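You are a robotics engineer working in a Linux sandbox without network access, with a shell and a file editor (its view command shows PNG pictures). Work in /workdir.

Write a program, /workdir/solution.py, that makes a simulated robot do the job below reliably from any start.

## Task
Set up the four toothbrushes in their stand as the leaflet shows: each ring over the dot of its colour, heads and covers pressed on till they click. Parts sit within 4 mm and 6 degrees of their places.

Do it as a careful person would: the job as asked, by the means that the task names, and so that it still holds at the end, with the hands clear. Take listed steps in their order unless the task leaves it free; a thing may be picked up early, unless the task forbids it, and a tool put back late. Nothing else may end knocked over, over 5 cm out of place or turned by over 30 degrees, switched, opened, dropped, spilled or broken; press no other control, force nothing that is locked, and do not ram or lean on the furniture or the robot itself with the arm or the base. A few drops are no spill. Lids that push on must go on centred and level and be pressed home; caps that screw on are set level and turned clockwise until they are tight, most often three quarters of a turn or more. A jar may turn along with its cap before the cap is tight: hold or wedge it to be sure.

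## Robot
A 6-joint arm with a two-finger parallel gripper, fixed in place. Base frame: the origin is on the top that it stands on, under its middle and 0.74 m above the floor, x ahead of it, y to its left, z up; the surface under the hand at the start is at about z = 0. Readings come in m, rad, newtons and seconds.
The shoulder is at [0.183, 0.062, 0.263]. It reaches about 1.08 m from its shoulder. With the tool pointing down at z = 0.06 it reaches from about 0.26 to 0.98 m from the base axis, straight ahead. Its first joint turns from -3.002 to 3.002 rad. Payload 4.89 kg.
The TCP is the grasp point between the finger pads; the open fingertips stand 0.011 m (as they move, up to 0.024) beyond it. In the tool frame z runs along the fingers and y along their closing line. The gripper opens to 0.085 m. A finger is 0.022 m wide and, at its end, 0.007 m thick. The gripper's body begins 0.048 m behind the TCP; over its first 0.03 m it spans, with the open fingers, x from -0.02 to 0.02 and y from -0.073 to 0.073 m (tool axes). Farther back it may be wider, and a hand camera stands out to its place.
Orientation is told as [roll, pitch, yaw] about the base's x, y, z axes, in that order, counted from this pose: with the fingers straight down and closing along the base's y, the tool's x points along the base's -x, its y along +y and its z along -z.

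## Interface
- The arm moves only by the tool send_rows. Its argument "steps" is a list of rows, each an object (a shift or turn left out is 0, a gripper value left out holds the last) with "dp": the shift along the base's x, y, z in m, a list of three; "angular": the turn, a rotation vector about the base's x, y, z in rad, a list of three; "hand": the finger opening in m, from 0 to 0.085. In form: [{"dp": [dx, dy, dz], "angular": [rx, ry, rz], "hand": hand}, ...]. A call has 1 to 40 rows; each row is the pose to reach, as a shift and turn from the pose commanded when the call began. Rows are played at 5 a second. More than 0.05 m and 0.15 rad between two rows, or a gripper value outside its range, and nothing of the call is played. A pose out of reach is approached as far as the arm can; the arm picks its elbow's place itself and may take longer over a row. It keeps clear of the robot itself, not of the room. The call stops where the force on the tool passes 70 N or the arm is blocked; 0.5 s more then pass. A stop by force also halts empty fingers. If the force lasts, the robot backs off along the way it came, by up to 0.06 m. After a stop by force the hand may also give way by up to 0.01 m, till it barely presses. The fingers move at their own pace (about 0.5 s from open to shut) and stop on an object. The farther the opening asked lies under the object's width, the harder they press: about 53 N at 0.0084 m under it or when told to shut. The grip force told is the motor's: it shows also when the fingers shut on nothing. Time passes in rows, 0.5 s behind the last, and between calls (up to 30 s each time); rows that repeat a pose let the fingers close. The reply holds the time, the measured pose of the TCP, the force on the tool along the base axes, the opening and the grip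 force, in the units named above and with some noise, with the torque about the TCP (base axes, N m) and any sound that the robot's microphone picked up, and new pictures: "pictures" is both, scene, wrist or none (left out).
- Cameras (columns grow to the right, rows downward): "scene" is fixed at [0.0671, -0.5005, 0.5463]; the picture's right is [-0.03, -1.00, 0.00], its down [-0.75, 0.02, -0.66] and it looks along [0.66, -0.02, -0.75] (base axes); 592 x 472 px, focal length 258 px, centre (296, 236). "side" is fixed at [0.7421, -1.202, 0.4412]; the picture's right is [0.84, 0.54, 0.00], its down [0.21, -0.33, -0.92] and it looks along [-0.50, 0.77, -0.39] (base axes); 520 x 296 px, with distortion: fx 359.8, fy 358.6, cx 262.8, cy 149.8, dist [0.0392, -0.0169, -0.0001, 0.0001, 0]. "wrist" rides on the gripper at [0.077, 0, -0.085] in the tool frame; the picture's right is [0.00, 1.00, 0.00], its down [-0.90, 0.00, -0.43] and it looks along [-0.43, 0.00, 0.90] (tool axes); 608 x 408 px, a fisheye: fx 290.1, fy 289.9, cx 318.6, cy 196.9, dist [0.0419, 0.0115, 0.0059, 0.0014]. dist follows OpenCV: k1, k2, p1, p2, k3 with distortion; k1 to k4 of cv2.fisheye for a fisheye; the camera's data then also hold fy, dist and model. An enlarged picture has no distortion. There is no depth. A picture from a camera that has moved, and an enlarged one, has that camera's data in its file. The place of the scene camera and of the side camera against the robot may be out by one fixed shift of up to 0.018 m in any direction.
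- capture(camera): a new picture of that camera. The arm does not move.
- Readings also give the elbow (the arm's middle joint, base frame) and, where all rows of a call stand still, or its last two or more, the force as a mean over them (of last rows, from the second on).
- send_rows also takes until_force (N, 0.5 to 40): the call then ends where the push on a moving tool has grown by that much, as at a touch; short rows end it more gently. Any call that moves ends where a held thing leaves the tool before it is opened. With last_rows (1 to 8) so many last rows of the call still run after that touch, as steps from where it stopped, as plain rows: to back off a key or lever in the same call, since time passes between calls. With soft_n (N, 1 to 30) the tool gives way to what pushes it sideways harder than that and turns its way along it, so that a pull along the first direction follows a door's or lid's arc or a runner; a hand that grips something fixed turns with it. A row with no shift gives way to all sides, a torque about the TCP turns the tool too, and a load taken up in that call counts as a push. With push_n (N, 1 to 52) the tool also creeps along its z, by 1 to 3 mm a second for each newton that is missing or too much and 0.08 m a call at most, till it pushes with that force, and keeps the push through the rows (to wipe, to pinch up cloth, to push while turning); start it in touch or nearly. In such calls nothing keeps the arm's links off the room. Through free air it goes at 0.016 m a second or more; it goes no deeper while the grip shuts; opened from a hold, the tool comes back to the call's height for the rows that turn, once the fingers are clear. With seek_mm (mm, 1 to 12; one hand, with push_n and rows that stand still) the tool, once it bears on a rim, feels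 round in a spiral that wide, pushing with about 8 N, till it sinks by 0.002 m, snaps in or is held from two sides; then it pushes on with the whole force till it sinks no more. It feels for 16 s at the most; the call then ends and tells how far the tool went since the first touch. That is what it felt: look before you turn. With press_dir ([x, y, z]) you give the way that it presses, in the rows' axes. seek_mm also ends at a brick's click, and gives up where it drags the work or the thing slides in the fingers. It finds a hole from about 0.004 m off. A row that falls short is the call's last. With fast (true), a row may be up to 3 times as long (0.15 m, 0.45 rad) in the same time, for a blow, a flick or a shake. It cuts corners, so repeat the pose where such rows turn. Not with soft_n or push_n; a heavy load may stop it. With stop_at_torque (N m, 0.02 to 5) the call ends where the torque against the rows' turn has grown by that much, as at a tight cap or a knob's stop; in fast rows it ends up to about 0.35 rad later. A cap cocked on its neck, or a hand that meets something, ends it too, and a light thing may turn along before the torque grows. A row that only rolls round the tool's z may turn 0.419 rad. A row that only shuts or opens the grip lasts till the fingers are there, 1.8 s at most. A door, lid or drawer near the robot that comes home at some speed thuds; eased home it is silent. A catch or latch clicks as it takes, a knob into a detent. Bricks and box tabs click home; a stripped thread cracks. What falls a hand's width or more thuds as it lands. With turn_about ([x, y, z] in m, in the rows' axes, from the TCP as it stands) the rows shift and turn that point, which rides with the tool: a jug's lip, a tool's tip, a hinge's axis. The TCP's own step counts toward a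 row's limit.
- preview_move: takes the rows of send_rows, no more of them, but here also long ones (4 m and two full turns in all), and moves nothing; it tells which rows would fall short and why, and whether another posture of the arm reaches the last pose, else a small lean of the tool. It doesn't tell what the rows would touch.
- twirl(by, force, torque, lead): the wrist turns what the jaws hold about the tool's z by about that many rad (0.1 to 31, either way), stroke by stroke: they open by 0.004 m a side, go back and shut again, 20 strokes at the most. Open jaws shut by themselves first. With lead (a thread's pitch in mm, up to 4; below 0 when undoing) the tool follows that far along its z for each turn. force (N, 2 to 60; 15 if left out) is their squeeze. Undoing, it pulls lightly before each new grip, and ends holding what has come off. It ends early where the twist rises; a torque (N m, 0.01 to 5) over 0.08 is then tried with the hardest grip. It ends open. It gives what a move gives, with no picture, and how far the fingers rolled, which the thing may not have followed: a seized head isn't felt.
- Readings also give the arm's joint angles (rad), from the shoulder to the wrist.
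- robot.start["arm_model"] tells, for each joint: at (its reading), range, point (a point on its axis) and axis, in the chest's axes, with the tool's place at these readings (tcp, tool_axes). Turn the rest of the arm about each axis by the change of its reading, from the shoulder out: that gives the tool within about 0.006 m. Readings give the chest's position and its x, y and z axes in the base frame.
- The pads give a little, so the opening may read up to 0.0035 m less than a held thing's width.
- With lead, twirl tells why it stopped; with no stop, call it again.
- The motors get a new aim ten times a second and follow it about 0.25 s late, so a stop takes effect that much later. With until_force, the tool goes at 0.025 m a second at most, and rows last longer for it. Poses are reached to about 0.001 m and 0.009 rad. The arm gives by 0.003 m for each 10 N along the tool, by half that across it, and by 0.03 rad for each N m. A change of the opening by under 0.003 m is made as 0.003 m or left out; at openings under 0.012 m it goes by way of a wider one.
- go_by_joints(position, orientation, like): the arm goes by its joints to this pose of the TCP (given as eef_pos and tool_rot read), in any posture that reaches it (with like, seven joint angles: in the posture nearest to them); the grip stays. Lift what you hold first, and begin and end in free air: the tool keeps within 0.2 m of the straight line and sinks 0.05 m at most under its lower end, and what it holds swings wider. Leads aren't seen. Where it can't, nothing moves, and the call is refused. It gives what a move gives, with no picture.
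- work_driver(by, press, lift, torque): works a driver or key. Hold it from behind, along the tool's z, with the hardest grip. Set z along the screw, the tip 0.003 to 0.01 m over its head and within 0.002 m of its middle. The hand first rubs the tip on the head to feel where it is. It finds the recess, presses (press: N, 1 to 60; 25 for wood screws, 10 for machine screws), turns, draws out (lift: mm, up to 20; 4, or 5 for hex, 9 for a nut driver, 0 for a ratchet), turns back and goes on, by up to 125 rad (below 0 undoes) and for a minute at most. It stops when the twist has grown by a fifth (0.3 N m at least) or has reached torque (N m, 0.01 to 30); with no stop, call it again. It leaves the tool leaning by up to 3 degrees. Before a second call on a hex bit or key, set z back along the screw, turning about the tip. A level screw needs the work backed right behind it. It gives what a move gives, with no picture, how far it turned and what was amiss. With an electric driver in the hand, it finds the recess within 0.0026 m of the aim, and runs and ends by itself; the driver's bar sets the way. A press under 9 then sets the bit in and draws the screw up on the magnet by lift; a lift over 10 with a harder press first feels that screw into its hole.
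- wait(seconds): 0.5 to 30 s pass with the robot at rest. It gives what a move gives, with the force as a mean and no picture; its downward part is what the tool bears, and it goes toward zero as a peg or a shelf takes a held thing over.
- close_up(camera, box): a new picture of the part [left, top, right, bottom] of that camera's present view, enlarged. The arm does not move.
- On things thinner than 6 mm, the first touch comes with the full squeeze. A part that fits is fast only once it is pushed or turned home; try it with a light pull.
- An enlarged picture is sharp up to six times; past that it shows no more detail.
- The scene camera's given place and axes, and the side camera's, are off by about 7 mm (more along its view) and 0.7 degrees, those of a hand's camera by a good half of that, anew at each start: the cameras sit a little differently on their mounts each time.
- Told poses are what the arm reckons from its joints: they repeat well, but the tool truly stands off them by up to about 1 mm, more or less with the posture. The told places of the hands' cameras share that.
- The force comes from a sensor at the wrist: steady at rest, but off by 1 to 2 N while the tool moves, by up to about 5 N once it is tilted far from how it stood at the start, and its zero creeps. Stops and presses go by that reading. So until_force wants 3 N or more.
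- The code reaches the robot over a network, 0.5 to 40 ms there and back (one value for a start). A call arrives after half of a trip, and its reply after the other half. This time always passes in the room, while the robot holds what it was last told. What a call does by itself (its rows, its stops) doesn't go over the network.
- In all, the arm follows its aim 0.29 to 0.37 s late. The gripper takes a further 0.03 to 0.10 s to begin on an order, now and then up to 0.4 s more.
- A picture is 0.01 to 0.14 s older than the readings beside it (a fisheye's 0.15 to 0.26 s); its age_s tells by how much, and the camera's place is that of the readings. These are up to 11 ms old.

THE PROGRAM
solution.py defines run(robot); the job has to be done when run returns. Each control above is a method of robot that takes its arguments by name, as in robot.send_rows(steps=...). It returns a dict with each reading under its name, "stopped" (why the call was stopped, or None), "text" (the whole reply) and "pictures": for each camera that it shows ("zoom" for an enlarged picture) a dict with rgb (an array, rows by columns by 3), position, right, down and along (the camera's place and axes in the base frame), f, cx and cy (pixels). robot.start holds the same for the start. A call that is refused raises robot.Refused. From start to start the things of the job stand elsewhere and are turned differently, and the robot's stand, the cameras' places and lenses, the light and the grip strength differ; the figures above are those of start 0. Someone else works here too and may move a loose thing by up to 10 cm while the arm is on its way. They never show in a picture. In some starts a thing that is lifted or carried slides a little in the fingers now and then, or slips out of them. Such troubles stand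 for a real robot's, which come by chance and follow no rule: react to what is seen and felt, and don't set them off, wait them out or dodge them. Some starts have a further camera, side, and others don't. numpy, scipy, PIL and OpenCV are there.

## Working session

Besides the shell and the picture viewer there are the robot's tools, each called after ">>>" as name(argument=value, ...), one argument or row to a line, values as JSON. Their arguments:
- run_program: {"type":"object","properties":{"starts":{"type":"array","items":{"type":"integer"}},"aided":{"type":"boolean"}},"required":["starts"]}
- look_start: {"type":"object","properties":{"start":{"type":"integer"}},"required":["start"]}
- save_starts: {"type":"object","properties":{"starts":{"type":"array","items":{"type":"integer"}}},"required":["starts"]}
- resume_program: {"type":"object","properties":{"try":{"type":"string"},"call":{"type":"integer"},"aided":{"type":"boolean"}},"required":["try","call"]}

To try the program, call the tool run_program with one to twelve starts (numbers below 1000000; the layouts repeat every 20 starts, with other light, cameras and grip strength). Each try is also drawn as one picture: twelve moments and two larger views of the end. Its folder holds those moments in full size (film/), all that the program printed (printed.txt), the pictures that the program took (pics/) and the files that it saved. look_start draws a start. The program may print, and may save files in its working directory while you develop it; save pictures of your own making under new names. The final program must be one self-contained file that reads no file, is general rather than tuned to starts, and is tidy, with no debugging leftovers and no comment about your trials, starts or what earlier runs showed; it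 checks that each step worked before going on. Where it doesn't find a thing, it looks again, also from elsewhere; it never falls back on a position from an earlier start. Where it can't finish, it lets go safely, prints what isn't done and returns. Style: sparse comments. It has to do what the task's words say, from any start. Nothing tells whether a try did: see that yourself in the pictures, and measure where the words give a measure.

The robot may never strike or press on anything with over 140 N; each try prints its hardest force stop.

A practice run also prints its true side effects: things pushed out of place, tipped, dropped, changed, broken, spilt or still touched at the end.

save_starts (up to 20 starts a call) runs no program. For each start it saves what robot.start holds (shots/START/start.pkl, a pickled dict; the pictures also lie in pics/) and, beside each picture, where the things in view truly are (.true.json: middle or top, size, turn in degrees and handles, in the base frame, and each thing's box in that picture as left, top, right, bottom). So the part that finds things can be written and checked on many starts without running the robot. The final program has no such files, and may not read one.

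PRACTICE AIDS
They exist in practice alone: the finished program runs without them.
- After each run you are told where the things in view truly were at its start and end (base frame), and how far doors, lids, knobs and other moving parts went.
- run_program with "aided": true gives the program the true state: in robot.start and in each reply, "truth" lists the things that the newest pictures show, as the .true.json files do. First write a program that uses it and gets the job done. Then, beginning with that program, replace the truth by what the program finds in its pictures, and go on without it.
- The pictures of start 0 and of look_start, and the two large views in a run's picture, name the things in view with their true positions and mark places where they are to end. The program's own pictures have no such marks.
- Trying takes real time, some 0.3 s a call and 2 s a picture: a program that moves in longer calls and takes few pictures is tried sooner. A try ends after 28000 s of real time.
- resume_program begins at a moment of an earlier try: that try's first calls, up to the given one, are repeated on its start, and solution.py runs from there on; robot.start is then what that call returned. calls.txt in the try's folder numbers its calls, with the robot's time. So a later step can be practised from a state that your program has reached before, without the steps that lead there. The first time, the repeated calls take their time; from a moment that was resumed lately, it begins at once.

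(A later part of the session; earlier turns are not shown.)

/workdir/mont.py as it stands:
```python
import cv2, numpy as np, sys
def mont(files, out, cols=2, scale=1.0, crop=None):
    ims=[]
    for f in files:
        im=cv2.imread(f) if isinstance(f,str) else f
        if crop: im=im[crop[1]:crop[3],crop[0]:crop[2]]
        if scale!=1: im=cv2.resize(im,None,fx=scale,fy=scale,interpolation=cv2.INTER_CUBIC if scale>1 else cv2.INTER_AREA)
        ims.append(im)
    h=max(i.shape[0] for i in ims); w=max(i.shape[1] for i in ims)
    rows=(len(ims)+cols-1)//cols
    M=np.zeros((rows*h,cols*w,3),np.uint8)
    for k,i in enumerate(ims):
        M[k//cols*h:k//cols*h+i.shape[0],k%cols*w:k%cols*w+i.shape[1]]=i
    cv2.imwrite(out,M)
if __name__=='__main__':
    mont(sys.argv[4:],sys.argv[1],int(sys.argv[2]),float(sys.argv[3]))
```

```bash
cd /workdir; sed -n 1,400p src/h_job.py
```

```text
# ---------------------------------------------------------------- what is known of the table

@dataclass(frozen=True)
class Kind:
    """How a part is held and put on. Heights are in m above its foot, `seat` and `gate` above the handle's."""
    width: float
    opening: float
    squeeze: float
    low: float
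    high: float
    waist: tuple
    seat: float
    gate: float
    tiers: tuple
    good_fit: float = 0.52
    faced: bool = False
    clicks: bool = False
    bias: float = 0.0


KINDS = {
    'handle': Kind(width=0.0267, opening=0.037, squeeze=0.018, low=0.086, high=0.112, waist=(0.045, 0.07),
                   seat=0.0, gate=0.028, tiers=((0.0136, 0.113), (0.01, 0.128), (0.002, 0.147)), faced=True),
    'ring': Kind(width=0.0184, opening=0.028, squeeze=0.012, low=0.0012, high=0.009, waist=(0.002, 0.008),
                 seat=0.118, gate=0.127, tiers=((0.0094, 0.009),)),
    'head': Kind(width=0.013, opening=0.024, squeeze=0.0, low=0.008, high=0.023, waist=(0.012, 0.024),
                 seat=0.127, gate=0.147, tiers=((0.009, 0.066),), faced=True, clicks=True),
    'cover': Kind(width=0.0255, opening=0.040, squeeze=0.017, low=0.052, high=0.084, waist=(0.035, 0.075),
                  seat=0.112, gate=0.193, tiers=((0.013, 0.086),), good_fit=0.4, clicks=True, bias=0.0015),
}


class Part:
    """`pose` is where the part was last seen, `place` the hole that it stands in or over."""

    def __init__(self, name, pose, colour=None):
        self.name, self.pose, self.colour = name, pose, colour
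        self.kind, self.shape = KINDS[name], SHAPES[name]
        self.place, self.fast, self.lost = None, False, False

    def __str__(self):
        return f'{self.colour} {self.name}' if self.colour else self.name

    @property
    def lying(self):
        return self.pose.tilt > 20 * DEG

    @property
    def middle(self):
        return self.pose.at(self.shape.length / 2)

    def blocks(self):
        if not self.lying:
            return [post(self.pose.p, radius, self.pose.p[2] + top) for radius, top in self.kind.tiers]
        top = max(self.pose.p[2], self.pose.at(self.shape.length)[2]) + self.shape.radius
        return [Block(upright(self.middle, self.pose.heading), (self.shape.length / 2, self.shape.radius), MM, top)]

    def box(self, pose=None, margin=0.0):
        r, length = self.shape.radius + margin, self.shape.length
        return (pose or self.pose)(list(itertools.product((-r, r), (-r, r), (-margin / 2, length + margin / 2))))


class Table:
    """The things on the table. The robot's hand and what it holds are the Job's business."""

    def __init__(self):
        self.stand, self.dots = None, None
        self.trays, self.fixtures, self.parts = [], [], []
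        self.held = None

    def resting(self, but=None):
        return [part for part in self.parts if not part.lost and part is not self.held and part is not but]

    def member(self, name, place):
        return next((part for part in self.parts if part.name == name and part.place == place), None)

    def home(self, part, place):
        return self.stand @ upright(HOLES[place] + Z * part.kind.seat)

    def floors(self):
        stand = [Block(self.stand, STAND_HALF, 0.01, STAND.length)] if self.stand else []
        return stand + [Block(tray, TRAY_HALF, 0.014, TRAY_FLOOR) for tray in self.trays]

    def floor(self, points):
        return np.max([block.top * (block.beside(points) < 0) for block in self.floors()], 0)

    def blocks(self, but=None):
        found = self.floors() + self.fixtures + [block for part in self.resting(but) for block in part.blocks()]
        found += [Block(tray, TRAY_HALF, 0.014, TRAY_RIM, TRAY_WALL) for tray in self.trays]
        if self.trays:
            found += [post(self.trays[0](slot), 0.017, CUP_TOP) for slot in BACK_ROW]
            found += [post(self.trays[1](slot), 0.003, 0.02) for slot in FRONT_ROW]
        return found

    def fence(self, trays, x):
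        """Until their contents are known, trays count as tall. The leaflet stands behind them."""
        back = min([tray.p[0] for tray in trays], default=x) - TRAY_HALF[0] - 0.13
        self.fixtures = [Block(upright((back - 0.3, -0.6, 0)), (0.3, 0.3), 0.01, 0.295)]
        self.fixtures += [Block(tray, TRAY_HALF + 0.02, 0.01, 0.155) for tray in trays]

    def furnish(self, handles, heads):
        """Notes the two trays, the parts in their slots, and the tub at the end of the row."""
        self.trays = [handles, heads]
        self.fence(self.trays, 0.0)
        outward = np.sign(handles.inverse()(heads.p)[1]) * -Y
        self.fixtures[1:] = [Block(handles @ upright(outward * 0.29 - X * 0.1), (0.16, 0.13), 0.01, 0.1)]
        self.parts = [Part(name, tray @ upright(slot)) for name, tray, row in
                      (('handle', handles, BACK_ROW), ('head', heads, FRONT_ROW), ('cover', heads, BACK_ROW))
                      for slot in row]
        for colour in self.dots:
            self.parts.append(Part('ring', handles @ upright(0.06 * X), colour))
            self.parts[-1].lost = True

    def move(self, poses):
        """The stand and the trays are now at these poses; what stood in them has gone along."""
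        for part in self.resting():
            for block, pose in zip(self.floors(), poses):
                if block.beside(part.pose.p) < 0:
                    part.pose = pose @ block.place.inverse() @ part.pose
                    break
        self.stand, *self.trays = poses

    def room(self, tools, part, pose):
        """The clearance of the open hand at each of the tool poses, taken round the standing part at that pose."""
        near = [block for block in self.blocks(part) if block.top > pose.p[2] + part.kind.low - MM
                and block.beside(pose.p) < 0.2
                and (block.beside(pose.p) > 0 or block.top > pose.at(part.kind.high)[2])]
        hand = hand_points(part.kind.opening)
        return clearance(np.array([tool(hand) for tool in tools]), near)

    def free_spots(self, near):
        """Bare places on the top, along the row of trays, the best first."""
        a, b = (tray.p for tray in self.trays)
        spots = combine(a + (b - a) * np.linspace(-0.1, 1.1, 19)[:, None], np.arange(-0.06, 0.19, 0.03)[:, None] * X)
        room = np.min([block.beside(spots) for block in self.blocks()], 0)
        order = np.argsort(0.05 * np.linalg.norm(spots - near, axis=1) - np.minimum(room, 0.08))
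        return spots[order][room[order] > 0.03]


# ---------------------------------------------------------------- moving about and looking

class Scout(Table):
    def __init__(self, robot):
        super().__init__()
        self.robot, self.arm, self.in_hand = robot, Arm(robot), None

    def hull(self):
        hand = hand_points(self.arm.opening)
        return np.vstack([hand, body_points(self.held.shape, self.in_hand)]) if self.held else hand

    def others(self, but=None):
        """What may hide a thing from the camera."""
        held = [(self.held.shape, self.arm.tool @ self.in_hand)] if self.held else []
        return held + [(part.shape, part.pose) for part in self.resting(but)]

    def route(self, goal, joints):
        """Poses from here to the goal, high enough over all that is known, turning where the arm has room."""
        arm = self.arm
        start, end = tool_angles(arm.tool.R), tool_angles(goal.R)
        swing = joints[0] - joints[5] - arm.joints[0] + arm.joints[5]
        end[0] = start[0] + swing + wrap(end[0] - start[0] - swing)
        sweep = np.abs(end - start).sum()
        hub = (arm.tool.p + goal.p) / 2
        if sweep > 0.4:
            out = (hub - arm.pivots[0]) * (1, 1, 0)
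            hub = hub - out + unit(out) * np.clip(np.linalg.norm(out), 0.42, 0.7)
        line = np.vstack([np.linspace(arm.tool.p, hub, 50, endpoint=False), np.linspace(hub, goal.p, 51)])
        radius = np.linalg.norm((line[1:] - arm.pivots[0])[:, :2], axis=1)
        turns = np.clip(np.minimum(radius - 0.36, 0.76 - radius), 1e-3, 0.04)
        turns /= turns.sum()
        effort = np.maximum(np.linalg.norm(np.diff(line, axis=0), axis=1) / 0.04, turns * sweep / 0.135) + 1e-6
        table = np.c_[line, start + np.r_[0, np.cumsum(turns)][:, None] * (end - start)]
        rows = interp1d(np.r_[0, np.cumsum(effort)], table.T, fill_value='extrapolate')(
            np.linspace(0, effort.sum(), int(effort.sum()) + 2)).T
        poses, hull = [Pose(row[:3], tool_axes(*row[3:])) for row in rows], self.hull()
        rise = rise_needed(np.array([pose(hull) for pose in poses]), self.blocks(), 0.018)
        heights = rows[:, 2] + np.maximum(rise + (0.02 if self.held else 0.011), 0)
        needed = np.pad(np.where(rise > -0.03, heights, 0), 2, 'edge')
        heights = np.maximum(heights, np.lib.stride_tricks.sliding_window_view(needed, 5).max(1))
        heights = np.minimum(np.maximum.accumulate(heights), np.maximum.accumulate(heights[::-1])[::-1])
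        poses = [Pose([*pose.p[:2], z], pose.R) for pose, z in zip(poses, heights)]
        return poses[:1] * (2 if heights[0] > arm.tool.p[2] + 0.002 else 0) + poses[1:] + [poses[-1], goal]

    def travel(self, goal):
        joints = self.arm.solve(goal)
        if joints is not None:
            if apart(goal, self.arm.tool) < 0.006 and self.arm.follow([goal], hold=0):
                return
            for _ in range(3):
                if self.arm.follow(self.route(goal, joints), step=0.045, hold=1):
                    return
        raise Trouble('the arm could not get there')

    def go_up(self):
        """Straight up, over anything that may stand where it is not known to."""
        rise = 0.215 - self.arm.tool(self.hull())[:, 2].min()
        if rise > 0:
            self.arm.follow([self.arm.tool.shifted(Z * rise)], hold=0)

    def look_at(self, point, distance, yaw, lean=15 * DEG):
        """Points the wrist camera at the place, from as near that direction as the arm allows."""
        if not self.held:
            self.arm.opening = 0.085
        choices = itertools.product(np.arange(-6, 6) * np.pi / 6, (0, -0.4, 0.3, -0.7), (0, 0.05, 0.12))
        hull, blocks = self.hull(), self.blocks()
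        for off, tip, back in sorted(choices, key=lambda c: abs(c[0]) + 3 * abs(c[1]) + 20 * c[2]):
            axes = tool_axes(yaw + off, lean + tip)
            eye = Pose((0, 0, 0), axes) @ self.arm.eye_in_tool
            goal = Pose(point - (distance + back) * eye.R @ unit(np.array([0, -0.15, 1])) - eye.p, axes)
            if clearance(goal(hull), blocks) > 0.015 and self.arm.reaches(goal):
                return self.travel(goal)
        raise Trouble('the arm could not look there')

    def overview(self, point, yaw=0.0, enlarged=None):
        """A picture from over the place or, where the arm cannot get there, from where it is."""
        with suppress(Trouble):
            self.look_at(point, 0.32, yaw)
        return self.arm.picture(enlarged)

    def fixed_views(self):
        return [View(self.robot.capture(camera=name)['pictures'][name])
                for name in ('scene', 'side') if name in self.robot.start['pictures']]

    def guesses(self, shape):
        """Rough places of the stand or the trays: first from the start's picture, then from new ones."""
        for _, pose in find_slabs(View(self.robot.start['pictures']['scene']), shape, 1 if shape is STAND else 2):
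            yield pose
        for views in (lambda: [self.arm.picture()], self.fixed_views):
            found = sorted((slab for view in views() for slab in find_slabs(view, shape, 3)), key=lambda s: -s[0])
            yield from (pose for merit, pose in found if merit > 0.45 and self.arm.within_reach(pose.p))

    def survey(self):
        scene = View(self.robot.start['pictures']['scene'])
        self.fence([pose for _, pose in find_slabs(scene, TRAY, 2)], self.arm.tool.p[0])
        self.find_stand()
        self.calibrate()
        self.furnish(*self.find_trays())
        self.find_rings()

    def find_stand(self):
        for guess in self.guesses(STAND):
            view = self.overview(guess.at(STAND.length), self.arm.easy_yaw(guess.p))
            fits = [fit_dots(start, view, 0.024, 6 * DEG) for start in [guess] + [s for _, s in find_slabs(view, STAND, 1)]]
            pose, share = max(fits, key=lambda fit: fit[1])
            pose, dots = read_dots(pose, view)
            if share > 0.45 and dots:
                self.stand, self.dots = upright(pose.p * (1, 1, 0), pose.yaw), dots
                return
        raise Trouble('the stand was not found')

    def calibrate(self):
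        """Looks at the stand's dots from several sides to learn how the wrist camera really sits."""
        arm, sightings = self.arm, []
        middle = arm.easy_yaw(self.stand.p)
        for off, lean, distance in ((0, 0, 0.2), (100, 5, 0.24), (50, 40, 0.26), (-50, -15, 0.29), (-110, 20, 0.26)):
            self.look_at(self.stand.at(STAND.length), distance, middle + off * DEG, lean * DEG)
            view = arm.picture(self.stand(DOTS.reshape(-1, 3) * (1.5, 1.25, 1)))
            pose, share = fit_dots(self.stand, view, 0.02, 3 * DEG)
            if share < 0.5:
                raise Trouble('the stand did not stay in place')
            sightings.append((view, view.project(pose(DOTS.reshape(-1, 3)))))
            arm.mount, self.stand = calibrate(sightings, self.stand)

    def fit_slab(self, shape, guess, view):
        """The stand or a tray at or near the guess, or None."""
        starts = [pose.spun(np.pi * (np.cos(pose.yaw - guess.yaw) < 0)).shifted(Z * guess.p[2])
                  for _, pose in find_slabs(view, shape, 2) if np.linalg.norm(pose.p - guess.p) < 0.14]
        pose, share = max((fit_level(shape, start, view, 0.02, 4.5 * DEG) for start in [guess] + starts),
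                          key=lambda fit: fit[1])
        return pose if share > 0.25 else None

    def find_trays(self):
        found = {}
        for guess in self.guesses(TRAY):
            if any(np.linalg.norm(guess.p - tray.p) < 0.12 for tray in found.values()):
                continue
            tray = self.fit_slab(TRAY, guess, self.overview(guess.p))
            if not tray:
                continue
            view = self.arm.picture(tray(np.vstack(TRAY.lines)))
            tray, _ = fit_level(TRAY, tray, view, 0.003, 1.2 * DEG, step=0.5 * MM)
            scores = [(sum(search(SHAPES[name], [side @ upright(slot)], lattice(2 * MM, MM), [view], MM)[1] for slot in row),
                       name, side) for name, row in (('handle', BACK_ROW), ('head', FRONT_ROW))
                      for side in (tray, tray.spun(np.pi))]
            _, name, side = max(scores, key=lambda score: score[0])
            found[name] = side
            if len(found) == 2:
                return found['handle'], found['head']
        raise Trouble('the two trays were not found')

    def review(self):
        """Looks whether the stand or a tray has been moved."""
        poses = []
        for shape, old in zip((STAND, TRAY, TRAY), (self.stand, *self.trays)):
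            new = self.fit_slab(shape, old, self.overview(old.at(shape.length)))
            poses.append(new if new and apart(new, old) > 0.004 else old)
        self.move(poses)

    def find_rings(self):
        rings = [part for part in self.parts if part.name == 'ring']
        middle = rings[0].pose.p
        views = self.loose_things(middle, 0.16)
        for ring in rings:
            for pose in self.candidates(ring, views, middle, lying=False)[:1]:
                ring.pose, ring.lost = pose, False

    def loose_things(self, middle, reach):
        """Two views of the place, in which the fingers and what is accounted for do not count."""
        views = []
        for side in sorted((1, -1), key=lambda side: side * (middle - self.arm.tool.p)[1]):
            view = self.overview(middle + side * 0.07 * Y, enlarged=middle + lattice(reach, reach))
            hand = hand_points(view.opening)
            for finger in (1, -1):
                view.overlook(view.tool(hand[(finger * hand[:, 1] > 0.03) & (hand[:, 2] > -0.06) & (hand[:, 0] < 0.03)]))
            for part in self.resting():
                view.overlook(body_points(part.shape, part.pose))
            for dot in self.stand(np.vstack([DOTS, SIDE_DOTS]).reshape(-1, 3)):
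                view.overlook(dot + lattice(3 * MM, 3 * MM, np.eye(3)))
            views.append(view)
        return views

    def candidates(self, part, views, middle, lying):
        """Poses in which the pictures may show the part, standing or lying, the likeliest first."""
        shape = STEM if part.name == 'head' else part.shape
        if part.name == 'ring':
            spots = [blob for view in views for blob in ring_blobs(view, middle, 0.2, self.dots[part.colour])]
            reach, step = 0.012, MM
        else:
            spots, reach, step = middle + lattice(0.1, 0.05), 0.025, (2 if lying else 1) * MM
        flat = Pose((-shape.length / 2, 0, shape.radius), turn(Y * np.pi / 2))
        poses = [upright((0, 0, 0), yaw) @ flat for yaw in np.arange(40) * 4.5 * DEG] if lying else [Pose()]
        found = []
        for spot in np.reshape(spots, (-1, 3)) * (1, 1, 0):
            shifts = lattice(reach, step)
            shifts[:, 2] = self.floor(spot + shifts)
            found.append(search(shape, [pose.shifted(spot) for pose in poses], shifts, views, 0.6 * step))
        fits = [refine(shape, pose, views, (0.01, 0.01, 1e-4, 0.003, 0.003, 0.1 if lying else 1e-4))
                for pose, _ in sorted(found, key=lambda fit: -fit[1])[:5]]
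        return [pose for pose, share in sorted(fits, key=lambda fit: -fit[1]) if share > 0.2]

    def search_for(self, part, place):
        """Looks for a lost part: on the brush, where it was, and then farther and farther round."""
        last = part.pose
        self.go_up()
        if np.linalg.norm((last.p - self.home(part, place).p)[:2]) < 0.02:
            if self.examine(part, self.home(part, place), place):
                return
        spots = last.p * (1, 1, 0) + lattice(0.4, 0.2)
        for spot in sorted(spots, key=lambda spot: np.linalg.norm(spot - last.p)):
            if not self.arm.within_reach(spot) or self.fixtures[0].beside(spot) < 0:
                continue
            views = self.loose_things(spot, 0.14)
            for lying in (False, True):
                if any(self.examine(part, pose) for pose in self.candidates(part, views, spot, lying)[:2]):
                    return
        part.pose, part.place, part.fast = last, None, False
        raise Trouble('it was not found')

    def examine(self, part, pose, place=None):
        """Looks from two sides whether the lost part is at that pose."""
        part.pose, part.place, part.lost = pose, place, False
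        with suppress(Trouble):
            if self.locate_lying(part) if part.lying else all(self.locate(part, side) for side in (0.5, -1.2)):
                part.fast = part.fast and place is not None
                return True
        part.lost = True
        self.go_up()
        return False

    def locate(self, part, yaw=None):
        """Looks closely at a standing part, from here or from that side; corrects its pose if it is there."""
        if yaw is not None:
            self.look_at(part.middle, 0.22, yaw, -10 * DEG)
        view = self.arm.picture(part.box(margin=0.008))
        others, start, fits = self.others(part), part.pose, []
        shifts, spread = lattice(8 * MM, 0.7 * MM), [0.01, 0.01, 1e-4, 0.003, 0.003, 0.3 if part.kind.faced else 1e-4]
        if part.place is not None and part.name != 'handle':
            start = Pose([*self.member('handle', part.place).pose.p[:2], start.p[2]], start.R)
            shifts = combine(lattice(1.4 * MM, 0.7 * MM), lattice(9 * MM, MM, [Z]))
            spread[:3] = 0.0005, 0.0005, 0.01
        for spins in ([0], np.arange(-180, 180, 8) * DEG) if part.name == 'head' else ([0],):
            pose, _ = search(part.shape, [start.spun(a) for a in spins], shifts, [view], 0.5 * MM, others)
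            fits.append(refine(part.shape, best_spin(part.shape, pose, [view], 16 * DEG), [view], spread,
                               Pose(start.p, pose.R), others=others))
            if fits[-1][1] > part.kind.good_fit:
                break
        pose, share = max(fits, key=lambda fit: fit[1])
        if share < 0.65 * part.kind.good_fit or part.colour and ring_colour(pose, view, self.dots) != part.colour:
            return False
        pose = part.name == 'handle' and see_button(pose, view) or pose
        part.pose = upright(pose.p, pose.yaw)
        return True

    def locate_lying(self, part):
        views = []
        for side in (1, -1):
            self.look_at(part.middle, 0.24, part.pose.heading + side * 1.0, -10 * DEG)
            views.append(self.arm.picture(part.box(margin=0.02)))
```

```bash
cd /workdir; sed -n 400,780p src/h_job.py; cat dbg.py; cat dev.py
```

```text
            views.append(self.arm.picture(part.box(margin=0.02)))
        pose, share = fit_lying(part.shape, part.pose, views, self.others(part))
        if share < 0.65 * part.kind.good_fit or part.colour and ring_colour(pose, views[0], self.dots) != part.colour:
            return False
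        part.pose = pose
        return True

    def confirm(self, part):
        """Makes sure that the part is where it should be, if need be from another side."""
        if part.lying:
            part.lost = not self.locate_lying(part)
        else:
            part.lost = not (self.locate(part) or self.locate(part, tool_angles(self.arm.tool.R)[0] + 1))
        if part.lost:
            raise Trouble('it is not where it was')


# ---------------------------------------------------------------- the job

class Job(Scout):

    # taking a part

    def rise(self, part):
        return max(0.04, part.shape.length - part.kind.low + 0.014)

    def plan_grip(self, part, goal):
        """The best way to hold a standing part, as the tool's pose in the part's frame."""
        kind, tip = part.kind, finger_tip(part.kind.width)
        line = np.linspace(kind.low, kind.high, 12)[:, None] * Z
        grips, costs = [], []
        for azimuth, lean, offset in itertools.product(np.arange(24) * 15 * DEG, np.radians([0, 12, -12, 22, -22, 32, -32]),
                                                       np.arange(-12, 13, 3) * MM):
            axes = tool_axes(azimuth, lean)
            end = turn(Z * azimuth)[:, 0] * offset + Z * (kind.low + 0.011 * abs(np.sin(lean)))
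            grip = Pose(end - axes[:, 2] * tip, axes)
            x, _, z = grip.inverse()(line).T
            touch = (np.abs(x) < 0.0085) & (z < tip + 1e-6) & (z > tip - 0.036)
            on_button = part.name == 'handle' and abs(np.sin(azimuth)) > 0.75
            if touch.mean() > 0.55 and not on_button:
                grips.append(grip)
                costs.append(abs(lean) * 6 + 4 * (1 - touch.mean()) + 250 * abs(x[touch].mean())
                             + (2 if kind.faced else 0.3) * np.cos(azimuth))
        room = self.room([part.pose @ grip for grip in grips], part, part.pose)
        if kind.faced:
            room = np.minimum(room, self.room([goal @ grip for grip in grips], part, goal))
        for i in np.argsort(np.array(costs) + (np.maximum(0.008 - room, 0) / 0.0025) ** 2):
            tool = part.pose @ grips[i]
            there = [goal.shifted(Z * z) @ grips[i] for z in (0, 0.06)] if kind.faced else []
            if room[i] > 0.5 * MM and self.arm.reaches(*there, tool.shifted(Z * self.rise(part)), tool):
                return grips[i]
        raise Trouble('there is no way to take hold of it')

    def hover(self, part, tool):
        self.arm.opening = part.kind.opening
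        self.travel(tool.shifted(Z * self.rise(part)))

    def grasp(self, part, tool):
        arm = self.arm
        self.hover(part, tool)
        if not arm.follow([tool], step=0.005, hold=1, until_force=5):
            raise Trouble('the fingers met something on the way down')
        arm.grip(part.kind.squeeze)
        if abs(arm.width - part.kind.width) > 0.003:
            arm.grip(part.kind.opening)
            raise Trouble('the fingers did not close on it')
        self.held, self.in_hand = part, arm.tool.inverse() @ part.pose
        self.in_hand.p[1] = 0

    def pick(self, part, goal):
        for _ in range(3):
            grip, before = self.plan_grip(part, goal), part.pose
            self.hover(part, part.pose @ grip)
            self.confirm(part)
            if apart(part.pose, before) < 0.003:
                break
        self.grasp(part, part.pose @ grip)

    def see_held(self, view):
        """Measures how the part now sits in the fingers; tells by how much it has moved, if that shows."""
        part, tool = self.held, self.arm.tool
        before = tool @ self.in_hand
        frame = np.array([np.cross(tool.R[:, 1], before.R[:, 2]), tool.R[:, 1], before.R[:, 2]]).T
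        spread = (0.002, 0.001, 0.002, 0.01, 0.02, 0.2 if part.kind.faced else 1e-4)
        across = lattice(1.5 * MM, 0.5 * MM, frame.T[1:2])
        fits = []
        for tilt, reach, slide in ((0, 2, 0), (0, 4, 14), *((tilt, 3, 8) for tilt in (3, -3, 7, -7, 12, -12))):
            shifts = combine(across, lattice(reach * MM, 0.6 * MM, frame.T[:1]), lattice(slide * MM, 2 * MM, frame.T[2:]))
            pose, _ = search(part.shape, [before.swung(tool.at(0.012), tool.R[:, 1] * tilt * DEG)], shifts, [view], 0.5 * MM)
            fits.append(refine(part.shape, best_spin(part.shape, pose, [view], 48 * DEG), [view], spread, frame=frame))
            if fits[-1][1] > part.kind.good_fit:
                break
        pose, share = max(fits, key=lambda fit: fit[1])
        if share < 0.65 * part.kind.good_fit:
            return None
        pose = part.name == 'handle' and see_button(pose, view) or pose
        self.in_hand = tool.inverse() @ pose
        return apart(pose, before)

    def release(self):
        arm, part, held = self.arm, self.held, self.arm.tool @ self.in_hand
        part.pose, self.held = upright(held.p, held.yaw), None
        if part.place is None:
            part.pose.p[2] = self.floor(held.p)
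        elif part.fast or not part.kind.clicks:
            part.pose.p[2] = self.home(part, part.place).p[2]
        arm.grip(part.kind.opening)
        arm.follow([arm.tool.shifted(Z * self.rise(part))], step=0.02, hold=1)

    # standing up what has fallen

    def links_clear(self, tool):
        """Whether the arm can lean the tool like that with its wrist clear of everything."""
        joints = self.arm.solve(tool)
        if joints is None or not self.arm.reaches(tool.shifted(0.2 * Z), tool):
            return False
        pivots = self.arm.chain(joints)[2]
        links = np.vstack([np.linspace(pivots[2], pivots[3], 5), pivots[4:]])
        return links[:, 2].min() > 0.085 and clearance(links, self.blocks()) > 0.08

    def plan_rescue(self, part):
        """A leaning grip on a lying part that leaves the hand over the top once the part is upright."""
        kind, pose, hand = part.kind, part.pose, hand_points(part.kind.opening)
        closed, blocks, choices = hand_points(kind.width), self.blocks(), []
        for lean, side, height in itertools.product(np.radians([20, 28, 34, 40, 50, 56, 62]), (1, -1), np.linspace(*kind.waist, 6)):
            axes = tool_axes(pose.heading + np.pi * (side < 0), side * lean)
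            corner = pose.at(height) - Z * min(part.shape.radius, 0.012)
            corner[2] = max(corner[2], self.floor(corner)) + 1.5 * MM
            tool = Pose(corner - axes @ (-side * 0.011, 0, finger_tip(kind.width)), axes)
            room = clearance(tool(hand), [block for block in blocks if block.top > corner[2] - MM])
            drop = max(0.0, 2 * MM - pose.inverse()(tool(closed))[:, 2].min())
            if room > 0.5 * MM and drop < 0.016 and tool(hand[hand[:, 2] < -0.04])[:, 2].min() > corner[2] + 0.01:
                choices.append(((max(0.005 - room, 0) / 0.0015) ** 2 + drop / MM + abs(lean - 40 * DEG), tool))
        for _, tool in sorted(choices, key=lambda choice: choice[0]):
            if self.links_clear(tool):
                return tool
        raise Trouble('there is no way to take hold of it')

    def stand_up(self, part):
        tool = self.plan_rescue(part)
        self.go_up()
        self.travel(tool.shifted(0.2 * Z))
        self.grasp(part, tool)
        self.park()

    def parking(self, spot, yaw):
        tool = upright(spot, yaw) @ self.in_hand.inverse()
        return tool.shifted(Z * max(0.0, MM - tool(hand_points(self.held.kind.width))[:, 2].min()))

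    def park(self):
        """Stands the held part on a bare spot and lets go of it."""
        arm, part = self.arm, self.held
        self.go_up()
        hand, blocks = hand_points(part.kind.opening), self.blocks()
        yaws = sorted(np.arange(12) * np.pi / 6, key=lambda yaw: apart(self.parking(X, yaw), Pose(X, arm.tool.R)))
        for spot, yaw in itertools.product(self.free_spots(arm.tool.p), yaws):
            tool = self.parking(spot, yaw)
            if clearance(tool(hand), blocks) > 0.012 and self.links_clear(tool):
                break
        else:
            raise Trouble('there is no room to put it down')
        self.travel(tool.shifted(0.2 * Z))
        arm.follow([tool.shifted(0.03 * Z)])
        self.see_held(arm.picture(part.box(arm.tool @ self.in_hand)))
        tool = self.parking(spot, yaw)
        arm.follow([tool.shifted(0.012 * Z)])
        arm.follow([tool.shifted(-0.004 * Z)], step=0.002, until_force=3)
        part.place = None
        self.release()
        self.go_up()

    # putting a part on

    def best_turn(self, part, goal):
        """How far the goal must turn for the hand's sake; a round part goes on with the camera in front."""
        spins = np.arange(-18, 18) * 10 * DEG
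        tools = [goal.spun(a) @ self.in_hand.inverse() for a in spins]
        room = self.room(tools, part, goal)
        if part.kind.faced:
            costs = np.abs(spins) + 10 * (room < 2 * MM)
        else:
            facing = np.cos([tool_angles(tool.R)[0] - self.stand.yaw for tool in tools])
            costs = (np.maximum(0.012 - room, 0) / 0.003) ** 2 + facing
        for i in np.argsort(costs):
            if self.arm.reaches(tools[i].shifted(Z * (part.kind.gate - part.kind.seat + 0.03)), tools[i]):
                return spins[i]
        raise Trouble('its place is out of reach')

    def see_target(self, part, place, view):
        """Where the part's way in truly is, as a shift from where it should be."""
        if part.name == 'handle':
            pose, share = fit_level(STAND, self.stand, view, 0.006, 1.5 * DEG, self.others())
            if share < 0.4:
                raise Trouble('the stand is not where it was')
            return (pose(HOLES[place]) - self.stand(HOLES[place])) * (1, 1, 0)
        below = self.member('head' if part.name == 'cover' else 'handle', place)
        others, start = self.others(below), self.home(below, place)
        start = upright([*below.pose.p[:2], start.p[2]], below.pose.yaw)
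        pose, _ = search(below.shape, [start], lattice(4 * MM, 0.5 * MM), [view], 0.4 * MM, others)
        pose, share = refine(below.shape, pose, [view], (0.002, 0.002, 1e-4, 0.003, 0.003, 0.05), others=others)
        if share < 0.6 * below.kind.good_fit:
            raise Trouble('the brush is not where it was')
        return (pose.at(part.kind.gate - below.kind.seat) - self.stand(HOLES[place])) * (1, 1, 0)

    def carry(self, part, place):
        """Brings the part over its place and measures both. Returns the pose that it is to take."""
        arm, kind, home = self.arm, part.kind, self.home(part, place)
        goal = home.spun(self.best_turn(part, home))
        for higher in (0, 0.006, 0.012, 0.003):
            self.travel(goal.shifted(Z * (kind.gate - kind.seat + 0.028 + higher)) @ self.in_hand.inverse())
            if arm.width < kind.width - 0.004:
                raise Dropped('it slipped out of the fingers')
            below = self.stand(DOTS[place]) if part.name == 'handle' else part.box(goal.shifted(-0.015 * Z))
            view = arm.picture(np.vstack([part.box(arm.tool @ self.in_hand), below]))
            moved = self.see_held(view)
            off = self.see_target(part, place, view)
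            if moved is not None and moved < 0.003:
                break
            if kind.faced:
                goal = home.spun(self.best_turn(part, home))
        return goal.shifted(off)

    def height(self, goal):
        return (self.arm.tool @ self.in_hand).p[2] - goal.p[2]

    def enter(self, part, goal):
        """Lowers the part through its way in; tells whether it went. A cover keeps off the bristles at first."""
        arm, kind = self.arm, part.kind
        bias = self.stand.R[:, 0] * kind.bias
        above = goal.shifted(bias + Z * (kind.gate - kind.seat + 2 * MM)) @ self.in_hand.inverse()
        arm.follow([above], step=0.02, hold=1)
        arm.settle(above, self.in_hand.p)
        free = arm.force[2]
        arm.shift(-6 * MM * Z)
        if arm.force[2] - free < 3:
            last = 0.009 if kind.clicks else -0.004
            arm.follow([arm.tool.shifted(Z * (last - self.height(goal)) - bias)], step=0.003, hold=1, until_force=5)
            if self.height(goal) < max(last, -0.002) + 0.0045:
                return True
        arm.follow([above], step=0.02, hold=0)
        return False

    def put(self, part, place):
        """Where the part meets an edge, the robot looks again and feels round for the way in."""
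        circle = np.array([(np.cos(a), np.sin(a), 0) for a in np.arange(6) * np.pi / 3]) * MM
        part.place = None
        for offsets in ([0], [0, *circle], [0, *2 * circle]):
            goal = self.carry(part, place)
            if any(self.enter(part, goal.shifted(off)) for off in offsets):
                part.place = place
                return
        raise Trouble('it would not go in')

    def twist(self, angle):
        """Turns the held part about its axis, as far towards that angle as the hand can follow."""
        part, held = self.held, self.arm.tool @ self.in_hand
        tools = [held.spun(a) @ self.in_hand.inverse() for a in np.linspace(0, angle, int(abs(angle) / 0.1) + 2)[1:]]
        free = [room > MM and self.arm.solve(tool) is not None for tool, room in zip(tools, self.room(tools, part, held))]
        tools = tools[:(free + [False]).index(False)]
        if tools:
            self.arm.follow(tools, hold=1)

    def face(self, part):
        """Turns the part on its place to face the front; tells whether it does."""
        for _ in range(3):
            self.see_held(self.arm.picture(part.box(self.arm.tool @ self.in_hand)))
            angle = wrap(self.stand.yaw - (self.arm.tool @ self.in_hand).yaw)
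            if abs(angle) > DEG:
                self.twist(angle)
            if abs(angle) < 3 * DEG:
                return True
        return False

    def press(self, part):
        arm, home = self.arm, self.home(part, part.place)
        free, clicks = arm.force[2], arm.clicks
        while arm.force[2] - free < (10 if arm.clicks > clicks else 52) and self.height(home) > -0.007:
            arm.shift(-4 * MM * Z)
        part.fast = arm.clicks > clicks
        arm.send([Pose([*arm.aim.p[:2], arm.tool.p[2]], arm.aim.R)] * 2)

    # checking

    def misturns(self, place):
        """How far the handle, and the head once it is fast, face away from the front."""
        parts = [self.member(name, place) for name in ('handle', 'head')]
        return [wrap(part.pose.yaw - self.stand.yaw) for part in parts if part and part.fast == part.kind.clicks]

    def check_handle(self, place):
        """Measures the handle anew; a head that is fast has turned with it."""
        handle, head = self.member('handle', place), self.member('head', place)
        before = handle.pose.yaw
        if self.locate(handle) and head and head.fast:
            head.pose = head.pose.spun(handle.pose.yaw - before)

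    def sits_right(self, part):
        if part.lost or part.place is None or part is self.held or part.fast != part.kind.clicks:
            return False
        straight = part.name == 'ring' or abs(np.mean(self.misturns(part.place))) < 3 * DEG
        return straight and np.linalg.norm(part.pose.p - self.home(part, part.place).p) < 3.5 * MM

    # the whole

    def choose(self, name, place):
        colour = list(self.dots)[place]
        free = [part for part in self.parts if part.name == name and part.place is None and part.colour in (None, colour)]
        return self.member(name, place) or min(free, key=lambda part: (
            not (part.lost or part.lying), np.linalg.norm(part.pose.p - self.stand.p)))

    def fit_on(self, part, place):
        if part.lost:
            self.search_for(part, place)
        if part.lying:
            self.stand_up(part)
        self.pick(part, self.home(part, place))
        if part.fast:
            self.twist(-np.mean(self.misturns(place)))
        else:
            if part.place is None or part.name == 'ring':
                self.put(part, place)
            if (not part.kind.faced or self.face(part)) and part.kind.clicks:
                self.press(part)
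        self.release()
        if part.name != 'handle':
            self.check_handle(place)
        self.confirm(part)

    def let_go(self, trouble):
        """Leaves the hand empty and high."""
        part = self.held
        if part and isinstance(trouble, Dropped):
            part.pose, part.lost, self.held = self.arm.tool @ self.in_hand, True, None
            self.arm.grip(part.kind.opening)
        elif part and part.place is not None:
            self.release()
        self.go_up()
        self.review()
        if self.held:
            self.park()

    def install(self, name, place):
        """Works on one part of one brush till it sits right. Returns what is still wrong, if anything."""
        trouble = None
        for _ in range(7):
            try:
                if trouble:
                    self.let_go(trouble)
                trouble, part = None, self.choose(name, place)
                if not self.sits_right(part):
                    self.fit_on(part, place)
                if self.sits_right(part):
                    return None
            except Trouble as error:
                trouble = error
        if trouble:
            with suppress(Trouble):
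                self.let_go(trouble)
        return trouble or 'it does not sit right'

    def work(self):
        self.survey()
        for name in KINDS:
            for place in range(len(HOLES)):
                wrong = self.install(name, place)
                if wrong:
                    print(name, place, wrong)
                    return
        self.go_up()


def run(robot):
    Job(robot).work()
# ---- development wrapper: records calls, pictures and fits
import pickle as _pk, time as _tm, traceback as _tb
np.set_printoptions(precision=1,suppress=True,linewidth=220)
_L=[]; _S=dict(truth=None,t=0,n=0,job=None,depth=0,cpu=_tm.process_time())
_F=open('trace.txt','w')
def _say(*a): print('%3d'%_S['n'],' '*_S['depth'],*a,file=_F); _F.flush()
def _show(p): return '%s yaw %.1f tilt %.1f'%(p.p*1000,p.yaw/DEG,p.tilt/DEG) if p else None
_K={}
def _watch(T):
    j=_S['job']
    for t in T:
        c=np.array(t['centre']); known=_K.setdefault(t['name'],[])
        if j and j.held and j.held.name in t['name'] and np.linalg.norm(c-(j.arm.tool@j.in_hand).at(j.held.shape.length/2))<0.02: continue
        if not any(np.linalg.norm(c-k)<0.004 for k in known):
            known.append(c)
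            if _S['n']>0 and not (j and j.stand and c[2]>0.07 and np.linalg.norm((j.stand(HOLES)-c)[:,:2],axis=1).min()<0.005 and t['tilt']<5): _say('NEW',t['name'],c*1000,t['yaw'],t['tilt'])
class _Robot:
    def __init__(s,r): s.Refused=r.Refused; s.r=r; s.start=r.start; _S['truth']=r.start.get('truth'); _watch(_S['truth'] or [])
    def __getattr__(s,n):
        def f(**k):
            r=getattr(s.r,n)(**k); _S['n']+=1
            if r.get('truth'): _S['truth']=r['truth']; _watch(r['truth'])
            if n=='send_rows':
                _say('.',len(k['steps']),'rows',np.array(r['eef_pos'])*1000,'F',np.array(r['contact_force']),'w %.1f'%(r['gripper_width']*1000),r.get('heard') or '',(r['stopped'] or '')[:70])
            if n in('capture','close_up'):
                pic=list(r['pictures'].values())[0]; j=_S['job']
                _L.append(dict(pic={a:b for a,b in pic.items() if a!='rgb'},png=cv2.imencode('.jpg',pic['rgb'][...,::-1],[1,97,cv2.IMWRITE_JPEG_SAMPLING_FACTOR,cv2.IMWRITE_JPEG_SAMPLING_FACTOR_444])[1].tobytes(),n=_S['n'],truth=_S['truth'],camera=k['camera'],fits=[],mount=j.arm.mount,tool=(j.arm.tool.p,j.arm.tool.R),width=j.arm.width,held=j.held and (j.held.name,j.in_hand.p.copy(),j.in_hand.R)))
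                _say('picture',len(_L)-1)
            return r
        return f
_refine=refine
def refine(shape,pose,views,spread,*a,**k):
    out=_refine(shape,pose,views,spread,*a,**k)
    name=next(n for n,s in {**SHAPES,'stand':STAND,'tray':TRAY,'stem':STEM}.items() if s is shape)
    mid=out[0].at(shape.length/2); T=[t for t in _S['truth'] or [] if name.replace('stem','head') in t['name']]; extra=''
    if T:
        t=min(T,key=lambda t:np.linalg.norm(t['centre']-mid)); extra='| err %s yaw %.1f (tilt %s)'%((mid-t['centre'])*1000,wrap(out[0].yaw+np.pi/2-t['yaw']*DEG)/DEG,t['tilt'])
    _say('fit',name,_show(out[0]),'share %.2f'%out[1],extra)
    if _L: _L[-1]['fits'].append((name,out[0].p,out[0].R,out[1]))
    return out
_calibrate=calibrate
def calibrate(*a):
    out=_calibrate(*a); _say('mount',out[0][:3]/DEG,out[0][3:]*1000,_show(out[1])); return out
def _brief(x):
    if isinstance(x,Part): return (x.colour or '')+x.name
    if isinstance(x,Pose): return _show(x)
    if isinstance(x,View): return ''
    if isinstance(x,list): return [_brief(y) for y in x]
    if isinstance(x,float): return '%.4f'%x
    if isinstance(x,np.ndarray): return x*1000
    return x
def _trace(name):
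    f=getattr(Job,name)
    def g(s,*a,**k):
        _S['job']=s; _say('>',name,*[_brief(x) for x in a if not isinstance(x,Pose)]); _S['depth']+=1
        try:
            out=f(s,*a,**k)
            if name=='plan_grip': _say('= grip',out.p*1000,tool_angles(out.R)/DEG)
            elif out is not None: _say('=',_brief(out))
            return out
        except Trouble as e:
            _say('!',repr(e)); raise
        finally: _S['depth']-=1
    setattr(Job,name,g)
for _n,_f in [*vars(Scout).items(),*vars(Job).items()]:
    if callable(_f) and _n not in ('hull','misturns','links_clear','parking','hover','sits_right','go_up','loose_things','__init__','blocks','others','route','travel','viewpoint','look_at','overview','guesses','fence','furnish','floor','home','room','rise','member','height','fixed_views','best_spin','choose') and not _n.startswith('_'): _trace(_n)
_run=run
def run(robot):
    t=_tm.time()
    try: _run(_Robot(robot))
    except Exception: print(_tb.format_exc()[-200:]); _say(_tb.format_exc())
    finally:
        _pk.dump(_L,open('log.pkl','wb')); print('real %.0f s, cpu %.0f s, pictures %d'%(_tm.time()-t,_tm.process_time()-_S['cpu'],len(_L)))
import glob,pickle
from mont import mont
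exec(''.join(open(f).read() for f in sorted(glob.glob('/workdir/src/[a-h]_*.py'))))
np.set_printoptions(precision=2,suppress=True,linewidth=200)
def overlay(view,items,crop=None,zoom=1.5,gamma=0.7):
    im=(255*(view.rgb[...,::-1]/255.)**gamma).astype(np.uint8); o=np.zeros(2)
    if crop:
        uv=np.vstack([outline(s,p,view)[1] for s,p in items]); c=(uv.min(0)+uv.max(0))/2; h=(uv.max(0)-uv.min(0)).max()/2+12
        o=c-h; zoom=crop/(2*h)
        im=cv2.warpAffine(im,np.array([[zoom,0,-o[0]*zoom],[0,zoom,-o[1]*zoom]]),(crop,crop),flags=cv2.INTER_CUBIC)
    else: im=cv2.warpAffine(im,np.array([[zoom,0,0],[0,zoom,0.]]),(int(view.size[0]*zoom),int(view.size[1]*zoom)),flags=cv2.INTER_CUBIC)
    for s,p in items:
        for uv in outline(s,p,view,[i for i in items if i[1] is not p])[1]:
            cv2.circle(im,tuple(np.round((uv-o)*zoom*16).astype(int).tolist()),16,(0,0,255),-1,cv2.LINE_AA,4)
    return im
def show(p): return '%s yaw %.1f tilt %.2f'%(p.p*1000,p.yaw/DEG,p.tilt/DEG)
MOUNT0=np.r_[np.radians([0.02,0.73,0.43]),np.array([-1.9,2.3,-3.27])/1000]
def old(run,i,w=0.085):
    l=pickle.load(open(f'/workdir/runs/{run}/log.pkl','rb'))[i]
    return View(l['pic'],MOUNT0,Pose(l['p'],l['R']),w)
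ALL={**SHAPES,'stand':STAND,'tray':TRAY,'stem':STEM}
def load(run):
    L=pickle.load(open(glob.glob(f'/workdir/runs/{run}*/log.pkl')[0],'rb'))
    return L
def view_of(l,mount=None):
    pic=dict(l['pic'],rgb=cv2.imdecode(np.frombuffer(l['png'],np.uint8),1)[...,::-1])
    if l['camera']!='wrist': return View(pic)
    return View(pic,l['mount'] if mount is None else mount,Pose(*l['tool']),l['width'])
def sheet(run,ids,cols=3,size=608,marks=True,out='/workdir/v/a.png',crop=False):
    L=load(run); ims=[]
    for i in ids:
        v=view_of(L[i]); items=[(ALL[n],Pose(p,R)) for n,p,R,q in L[i]['fits']] if marks else []
        im=overlay(v,items,size if crop and items else None,zoom=size/608); cv2.putText(im,str(i),(3,20),0,0.7,(0,255,0),2); ims.append(im)
    mont(ims,out,cols)
```

```bash
cd /workdir; ls runs | tail -12; n=$(grep -n "> install head" runs/021_start1/trace.txt | head -1 | cut -d: -f1); sed -n "$n,+150p" runs/021_start1/trace.txt | cut -c1-170
```

```text
020_start1
020_start2
020_start3
020_start6
021_start0
021_start1
021_start2
021_start3
021_start4
021_start5
021_start6
021_start7
151   > install head 0
151    > fit_on head 0
151     > pick head
151      > plan_grip head
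151       = grip [ 0.   0.  32.5] [180.   0.   0.]
152      . 20 rows [ 265.7 -395.6  144.1] F [ 0.4 -0.3  0.3] w 24.0  
153      . 18 rows [ 266.9 -350.5  108.2] F [ 0.6 -0.4  0.2] w 24.0  
153      > confirm head
153       > locate head
154        picture 45
154        fit head [ 266.7 -351.7    4.4] yaw -5.9 tilt 0.1 share 0.76 | err [-1.3  0.3  0.1] yaw 0.1 (tilt 0)
154        = True
154      > grasp head
155       . 1 rows [ 266.6 -351.5  108.4] F [ 0.  -0.2  0.4] w 24.0  
156       . 16 rows [ 266.9 -352.    36.9] F [0.6 0.1 0.2] w 24.0  
157       . 3 rows [ 266.9 -352.    36.9] F [0.6 0.  0.4] w 13.2  
157     > put head 0
157      > carry head 0
157       > best_turn head
157        = 0.0000
158       . 17 rows [ 210.5 -627.3  214.5] F [ 0.4  0.  -0.1] w 13.2  
159       picture 46
159       > see_held 
159        fit head [ 209.9 -626.9  181.4] yaw -16.8 tilt 0.3 share 0.67 | err [-1.   0.3 -0.8] yaw 1.2 (tilt 0)
159        = 0.0010
159       > see_target head 0 
159        fit handle [ 210.8 -627.3    7.1] yaw -17.2 tilt 0.0 share 0.64 | err [-0.1 -0.2 -1.4] yaw -0.2 (tilt 0)
159        = [0.2 0.7 0. ]
159       = [ 210.9 -627.2  134.1] yaw -17.0 tilt 0.0
159      > enter head
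160       . 3 rows [ 211.8 -627.9  189.6] F [ 0.3 -0.2 -0.1] w 13.2  
161       . 2 rows [ 211.8 -627.9  189.5] F [ 0.5  0.2 -0.2] w 13.2  
162       . 2 rows [ 211.9 -628.1  183.4] F [0.3 0.  0.1] w 13.2  
163       . 4 rows [ 211.5 -628.3  179.6] F [ 0.5 -0.1 -0.6] w 13.2  stopped in row 4: the force on the tool changed by as much as was aske
163       = True
163     > face head
164      picture 47
164      > see_held 
164       fit head [ 210.9 -627.8  146.4] yaw -17.2 tilt 0.5 share 0.75 | err [-0.9  0.  -0.9] yaw 0.8 (tilt 1)
164       = 0.0006
164      = True
164     > press head
165      . 2 rows [ 211.8 -628.6  178.2] F [0.6 0.1 2.8] w 13.2  
166      . 2 rows [ 211.7 -629.1  174.6] F [0.3 0.2 4.3] w 13.2  
167      . 2 rows [ 212.  -628.9  173.3] F [ 0.3  0.6 10.1] w 13.2  
168      . 2 rows [ 211.9 -629.2  171.9] F [ 0.4  0.8 15.3] w 13.2  
169      . 2 rows [ 212.1 -629.1  167.6] F [ 0.2  1.2 14.2] w 13.2 snap 
170      . 2 rows [ 211.8 -628.1  168.3] F [ 0.6  0.  -1.2] w 13.2  
170     > release
171      . 3 rows [ 211.8 -628.1  168.3] F [ 0.6  0.1 -0.2] w 24.0  
172      . 5 rows [ 211.7 -628.1  241. ] F [ 0.5 -0.2 -0.3] w 24.0  
172     > check_handle 0
172      > locate handle
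173       picture 48
173       fit handle [ 211.  -627.9    7.1] yaw -17.3 tilt 0.1 share 0.74 | err [ 0.   0.2 -1.4] yaw -0.3 (tilt 0)
173       = True
173     > confirm head
173      > locate head
174       picture 49
174       fit head [ 211.  -627.9  134.4] yaw -17.7 tilt 0.2 share 0.77 | err [-1.   0.  -0.8] yaw 0.3 (tilt 0)
174       = True
174   > install head 1
174    > fit_on head 1
174     > pick head
174      > plan_grip head
174       = grip [ 0.   0.  32.5] [180.   0.   0.]
175      . 15 rows [ 273.2 -290.7  107.8] F [ 0.5 -0.1  0.5] w 24.0  
175      > confirm head
175       > locate head
176        picture 50
176        fit head [ 273.2 -292.     4.4] yaw -5.9 tilt 0.1 share 0.77 | err [-0.7  0.1  0.1] yaw 0.1 (tilt 0)
176        = True
176      > grasp head
177       . 1 rows [ 273.2 -291.9  108.9] F [ 0.5 -0.1  0. ] w 24.0  
178       . 16 rows [ 273.4 -292.6   36.7] F [0.1 0.1 0.1] w 24.0  
179       . 3 rows [ 273.4 -292.6   36.6] F [0.3 0.3 0.2] w 13.2  
179     > put head 1
179      > carry head 1
179       > best_turn head
179        = 0.0000
180       . 17 rows [ 228.2 -570.4  214.1] F [ 0.7  0.5 -0.1] w 13.2  
181       picture 51
181       > see_held 
181        fit head [ 227.7 -570.3  181.5] yaw -17.3 tilt 0.4 share 0.71 | err [-1.2 -0.1  0.3] yaw 0.7 (tilt 0)
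181        = 0.0006
181       > see_target head 1 
181        fit handle [ 227.8 -570.5    7.1] yaw -16.9 tilt 0.1 share 0.61 | err [-0.1  0.5 -1.4] yaw 1.1 (tilt 0)
181        = [-0.4  0.1  0. ]
181       = [ 227.9 -570.4  134.1] yaw -17.0 tilt 0.0
181      > enter head
182       . 3 rows [ 228.2 -570.7  188.8] F [0.4 0.2 0.2] w 13.2  
183       . 2 rows [ 228.5 -570.8  182.9] F [0.5 0.2 0.3] w 13.2  
184       . 4 rows [ 228.6 -571.1  181.3] F [0.7 0.  1.4] w 13.2  stopped in row 4: the force on the tool changed by as much as was aske
185       . 1 rows [ 228.6 -570.9  188.4] F [ 0.4 -0.2  0. ] w 13.2  
185       = False
185      > carry head 1
185       > best_turn head
185        = 0.0000
186       . 6 rows [ 228.3 -570.7  214.4] F [ 0.4  0.  -0.2] w 13.2  
187       picture 52
187       > see_held 
187        fit head [ 228.  -570.3  181.7] yaw -17.3 tilt 0.0 share 0.71 | err [-1.   0.7 -0.5] yaw 0.7 (tilt 0)
187        = 0.0002
187       > see_target head 1 
187        fit handle [ 228.  -570.7    7.1] yaw -16.9 tilt 0.0 share 0.60 | err [-0.  -0.7 -1.4] yaw 1.1 (tilt 0)
187        = [-0.3 -0.1  0. ]
187       = [ 228.  -570.6  134.1] yaw -17.0 tilt 0.0
187      > enter head
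188       . 3 rows [ 228.5 -570.6  189. ] F [ 0.5 -0.2  0.2] w 13.2  
189       . 2 rows [ 228.6 -570.4  188.9] F [ 0.7 -0.3  0. ] w 13.2  
190       . 2 rows [ 228.2 -571.5  188.9] F [0.7 0.1 0.1] w 13.2  
191       . 2 rows [ 228.  -571.6  188.9] F [0.5 0.1 0.3] w 13.2  
192       . 2 rows [ 227.8 -571.8  182.8] F [0.4 0.2 0.2] w 13.2  
193       . 4 rows [ 227.9 -572.8  180.7] F [0.5 0.1 2. ] w 13.2  stopped in row 4: the force on the tool changed by as much as was aske
194       . 1 rows [ 228.6 -570.6  189.3] F [ 0.   0.4 -0.5] w 13.2  
194       = False
194      > enter head
195       . 2 rows [ 229.4 -570.7  188.8] F [ 0.4  0.2 -0.2] w 13.2  
196       . 2 rows [ 229.4 -570.8  182.5] F [ 0.5 -0.1  0.8] w 13.2  
197       . 4 rows [ 229.2 -571.3  180.7] F [0.4 0.3 1.7] w 13.2  stopped in row 4: the force on the tool changed by as much as was aske
198       . 1 rows [ 229.3 -571.2  188.6] F [ 0.4  0.1 -0.7] w 13.2  
198       = False
198      > enter head
199       . 2 rows [ 228.7 -570.3  188.4] F [ 0.6  0.  -0.4] w 13.2  
200       . 2 rows [ 228.6 -570.3  188.4] F [ 0.5 -0.2 -0.2] w 13.2  
201       . 2 rows [ 228.7 -569.3  182.9] F [0.1 0.2 0. ] w 13.2  
202       . 4 rows [ 228.9 -569.6  181.6] F [ 0.2 -0.1  1.3] w 13.2  stopped in row 4: the force on the tool changed by as much as was aske
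203       . 1 rows [ 228.9 -569.7  188.2] F [ 0.3  0.2 -0.6] w 13.2  
203       = False
203      > enter head
204       . 2 rows [ 227.9 -570.5  188.3] F [ 0.3  0.3 -0.6] w 13.2  
205       . 2 rows [ 227.5 -570.4  189. ] F [ 0.6  0.4 -0.6] w 13.2  
206       . 2 rows [ 227.4 -570.7  182.9] F [0.4 0.4 0.2] w 13.2  
207       . 4 rows [ 227.5 -570.9  181.1] F [0.6 0.6 1.5] w 13.2  stopped in row 4: the force on the tool changed by as much as was aske
208       . 1 rows [ 227.9 -569.9  188.2] F [ 0.5  0.1 -0.4] w 13.2  
208       = False
208      > enter head
209       . 2 rows [ 227.7 -570.9  189.2] F [ 0.3  0.3 -0.3] w 13.2  
210       . 2 rows [ 227.8 -571.   182.9] F [0.3 0.2 0.1] w 13.2  
211       . 4 rows [ 227.9 -571.3  181.2] F [0.  0.5 1.7] w 13.2  stopped in row 4: the force on the tool changed by as much as was aske
212       . 1 rows [ 226.7 -571.1  188.5] F [ 0.5  0.3 -0.3] w 13.2  
212       = False
212      > enter head
213       . 2 rows [ 228.7 -571.4  188.7] F [-0.1  0.2 -0.5] w 13.2  
214       . 2 rows [ 227.3 -571.9  189.3] F [ 0.1  0.4 -0.3] w 13.2  
215       . 2 rows [ 227.8 -571.1  188.2] F [ 0.3  0.3 -0.2] w 13.2  
216       . 2 rows [ 228.4 -572.3  189. ] F [ 0.5  0.2 -0.3] w 13.2  
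217       . 2 rows [ 228.3 -572.6  182.5] F [ 0.5  0.1 -0.1] w 13.2  
218       . 4 rows [ 228.5 -573.1  181. ] F [0.2 0.2 1.4] w 13.2  stopped in row 4: the force on the tool changed by as much as was aske
219       . 1 rows [ 227.8 -571.5  188.8] F [ 0.4  0.3 -0.9] w 13.2  
219       = False
```

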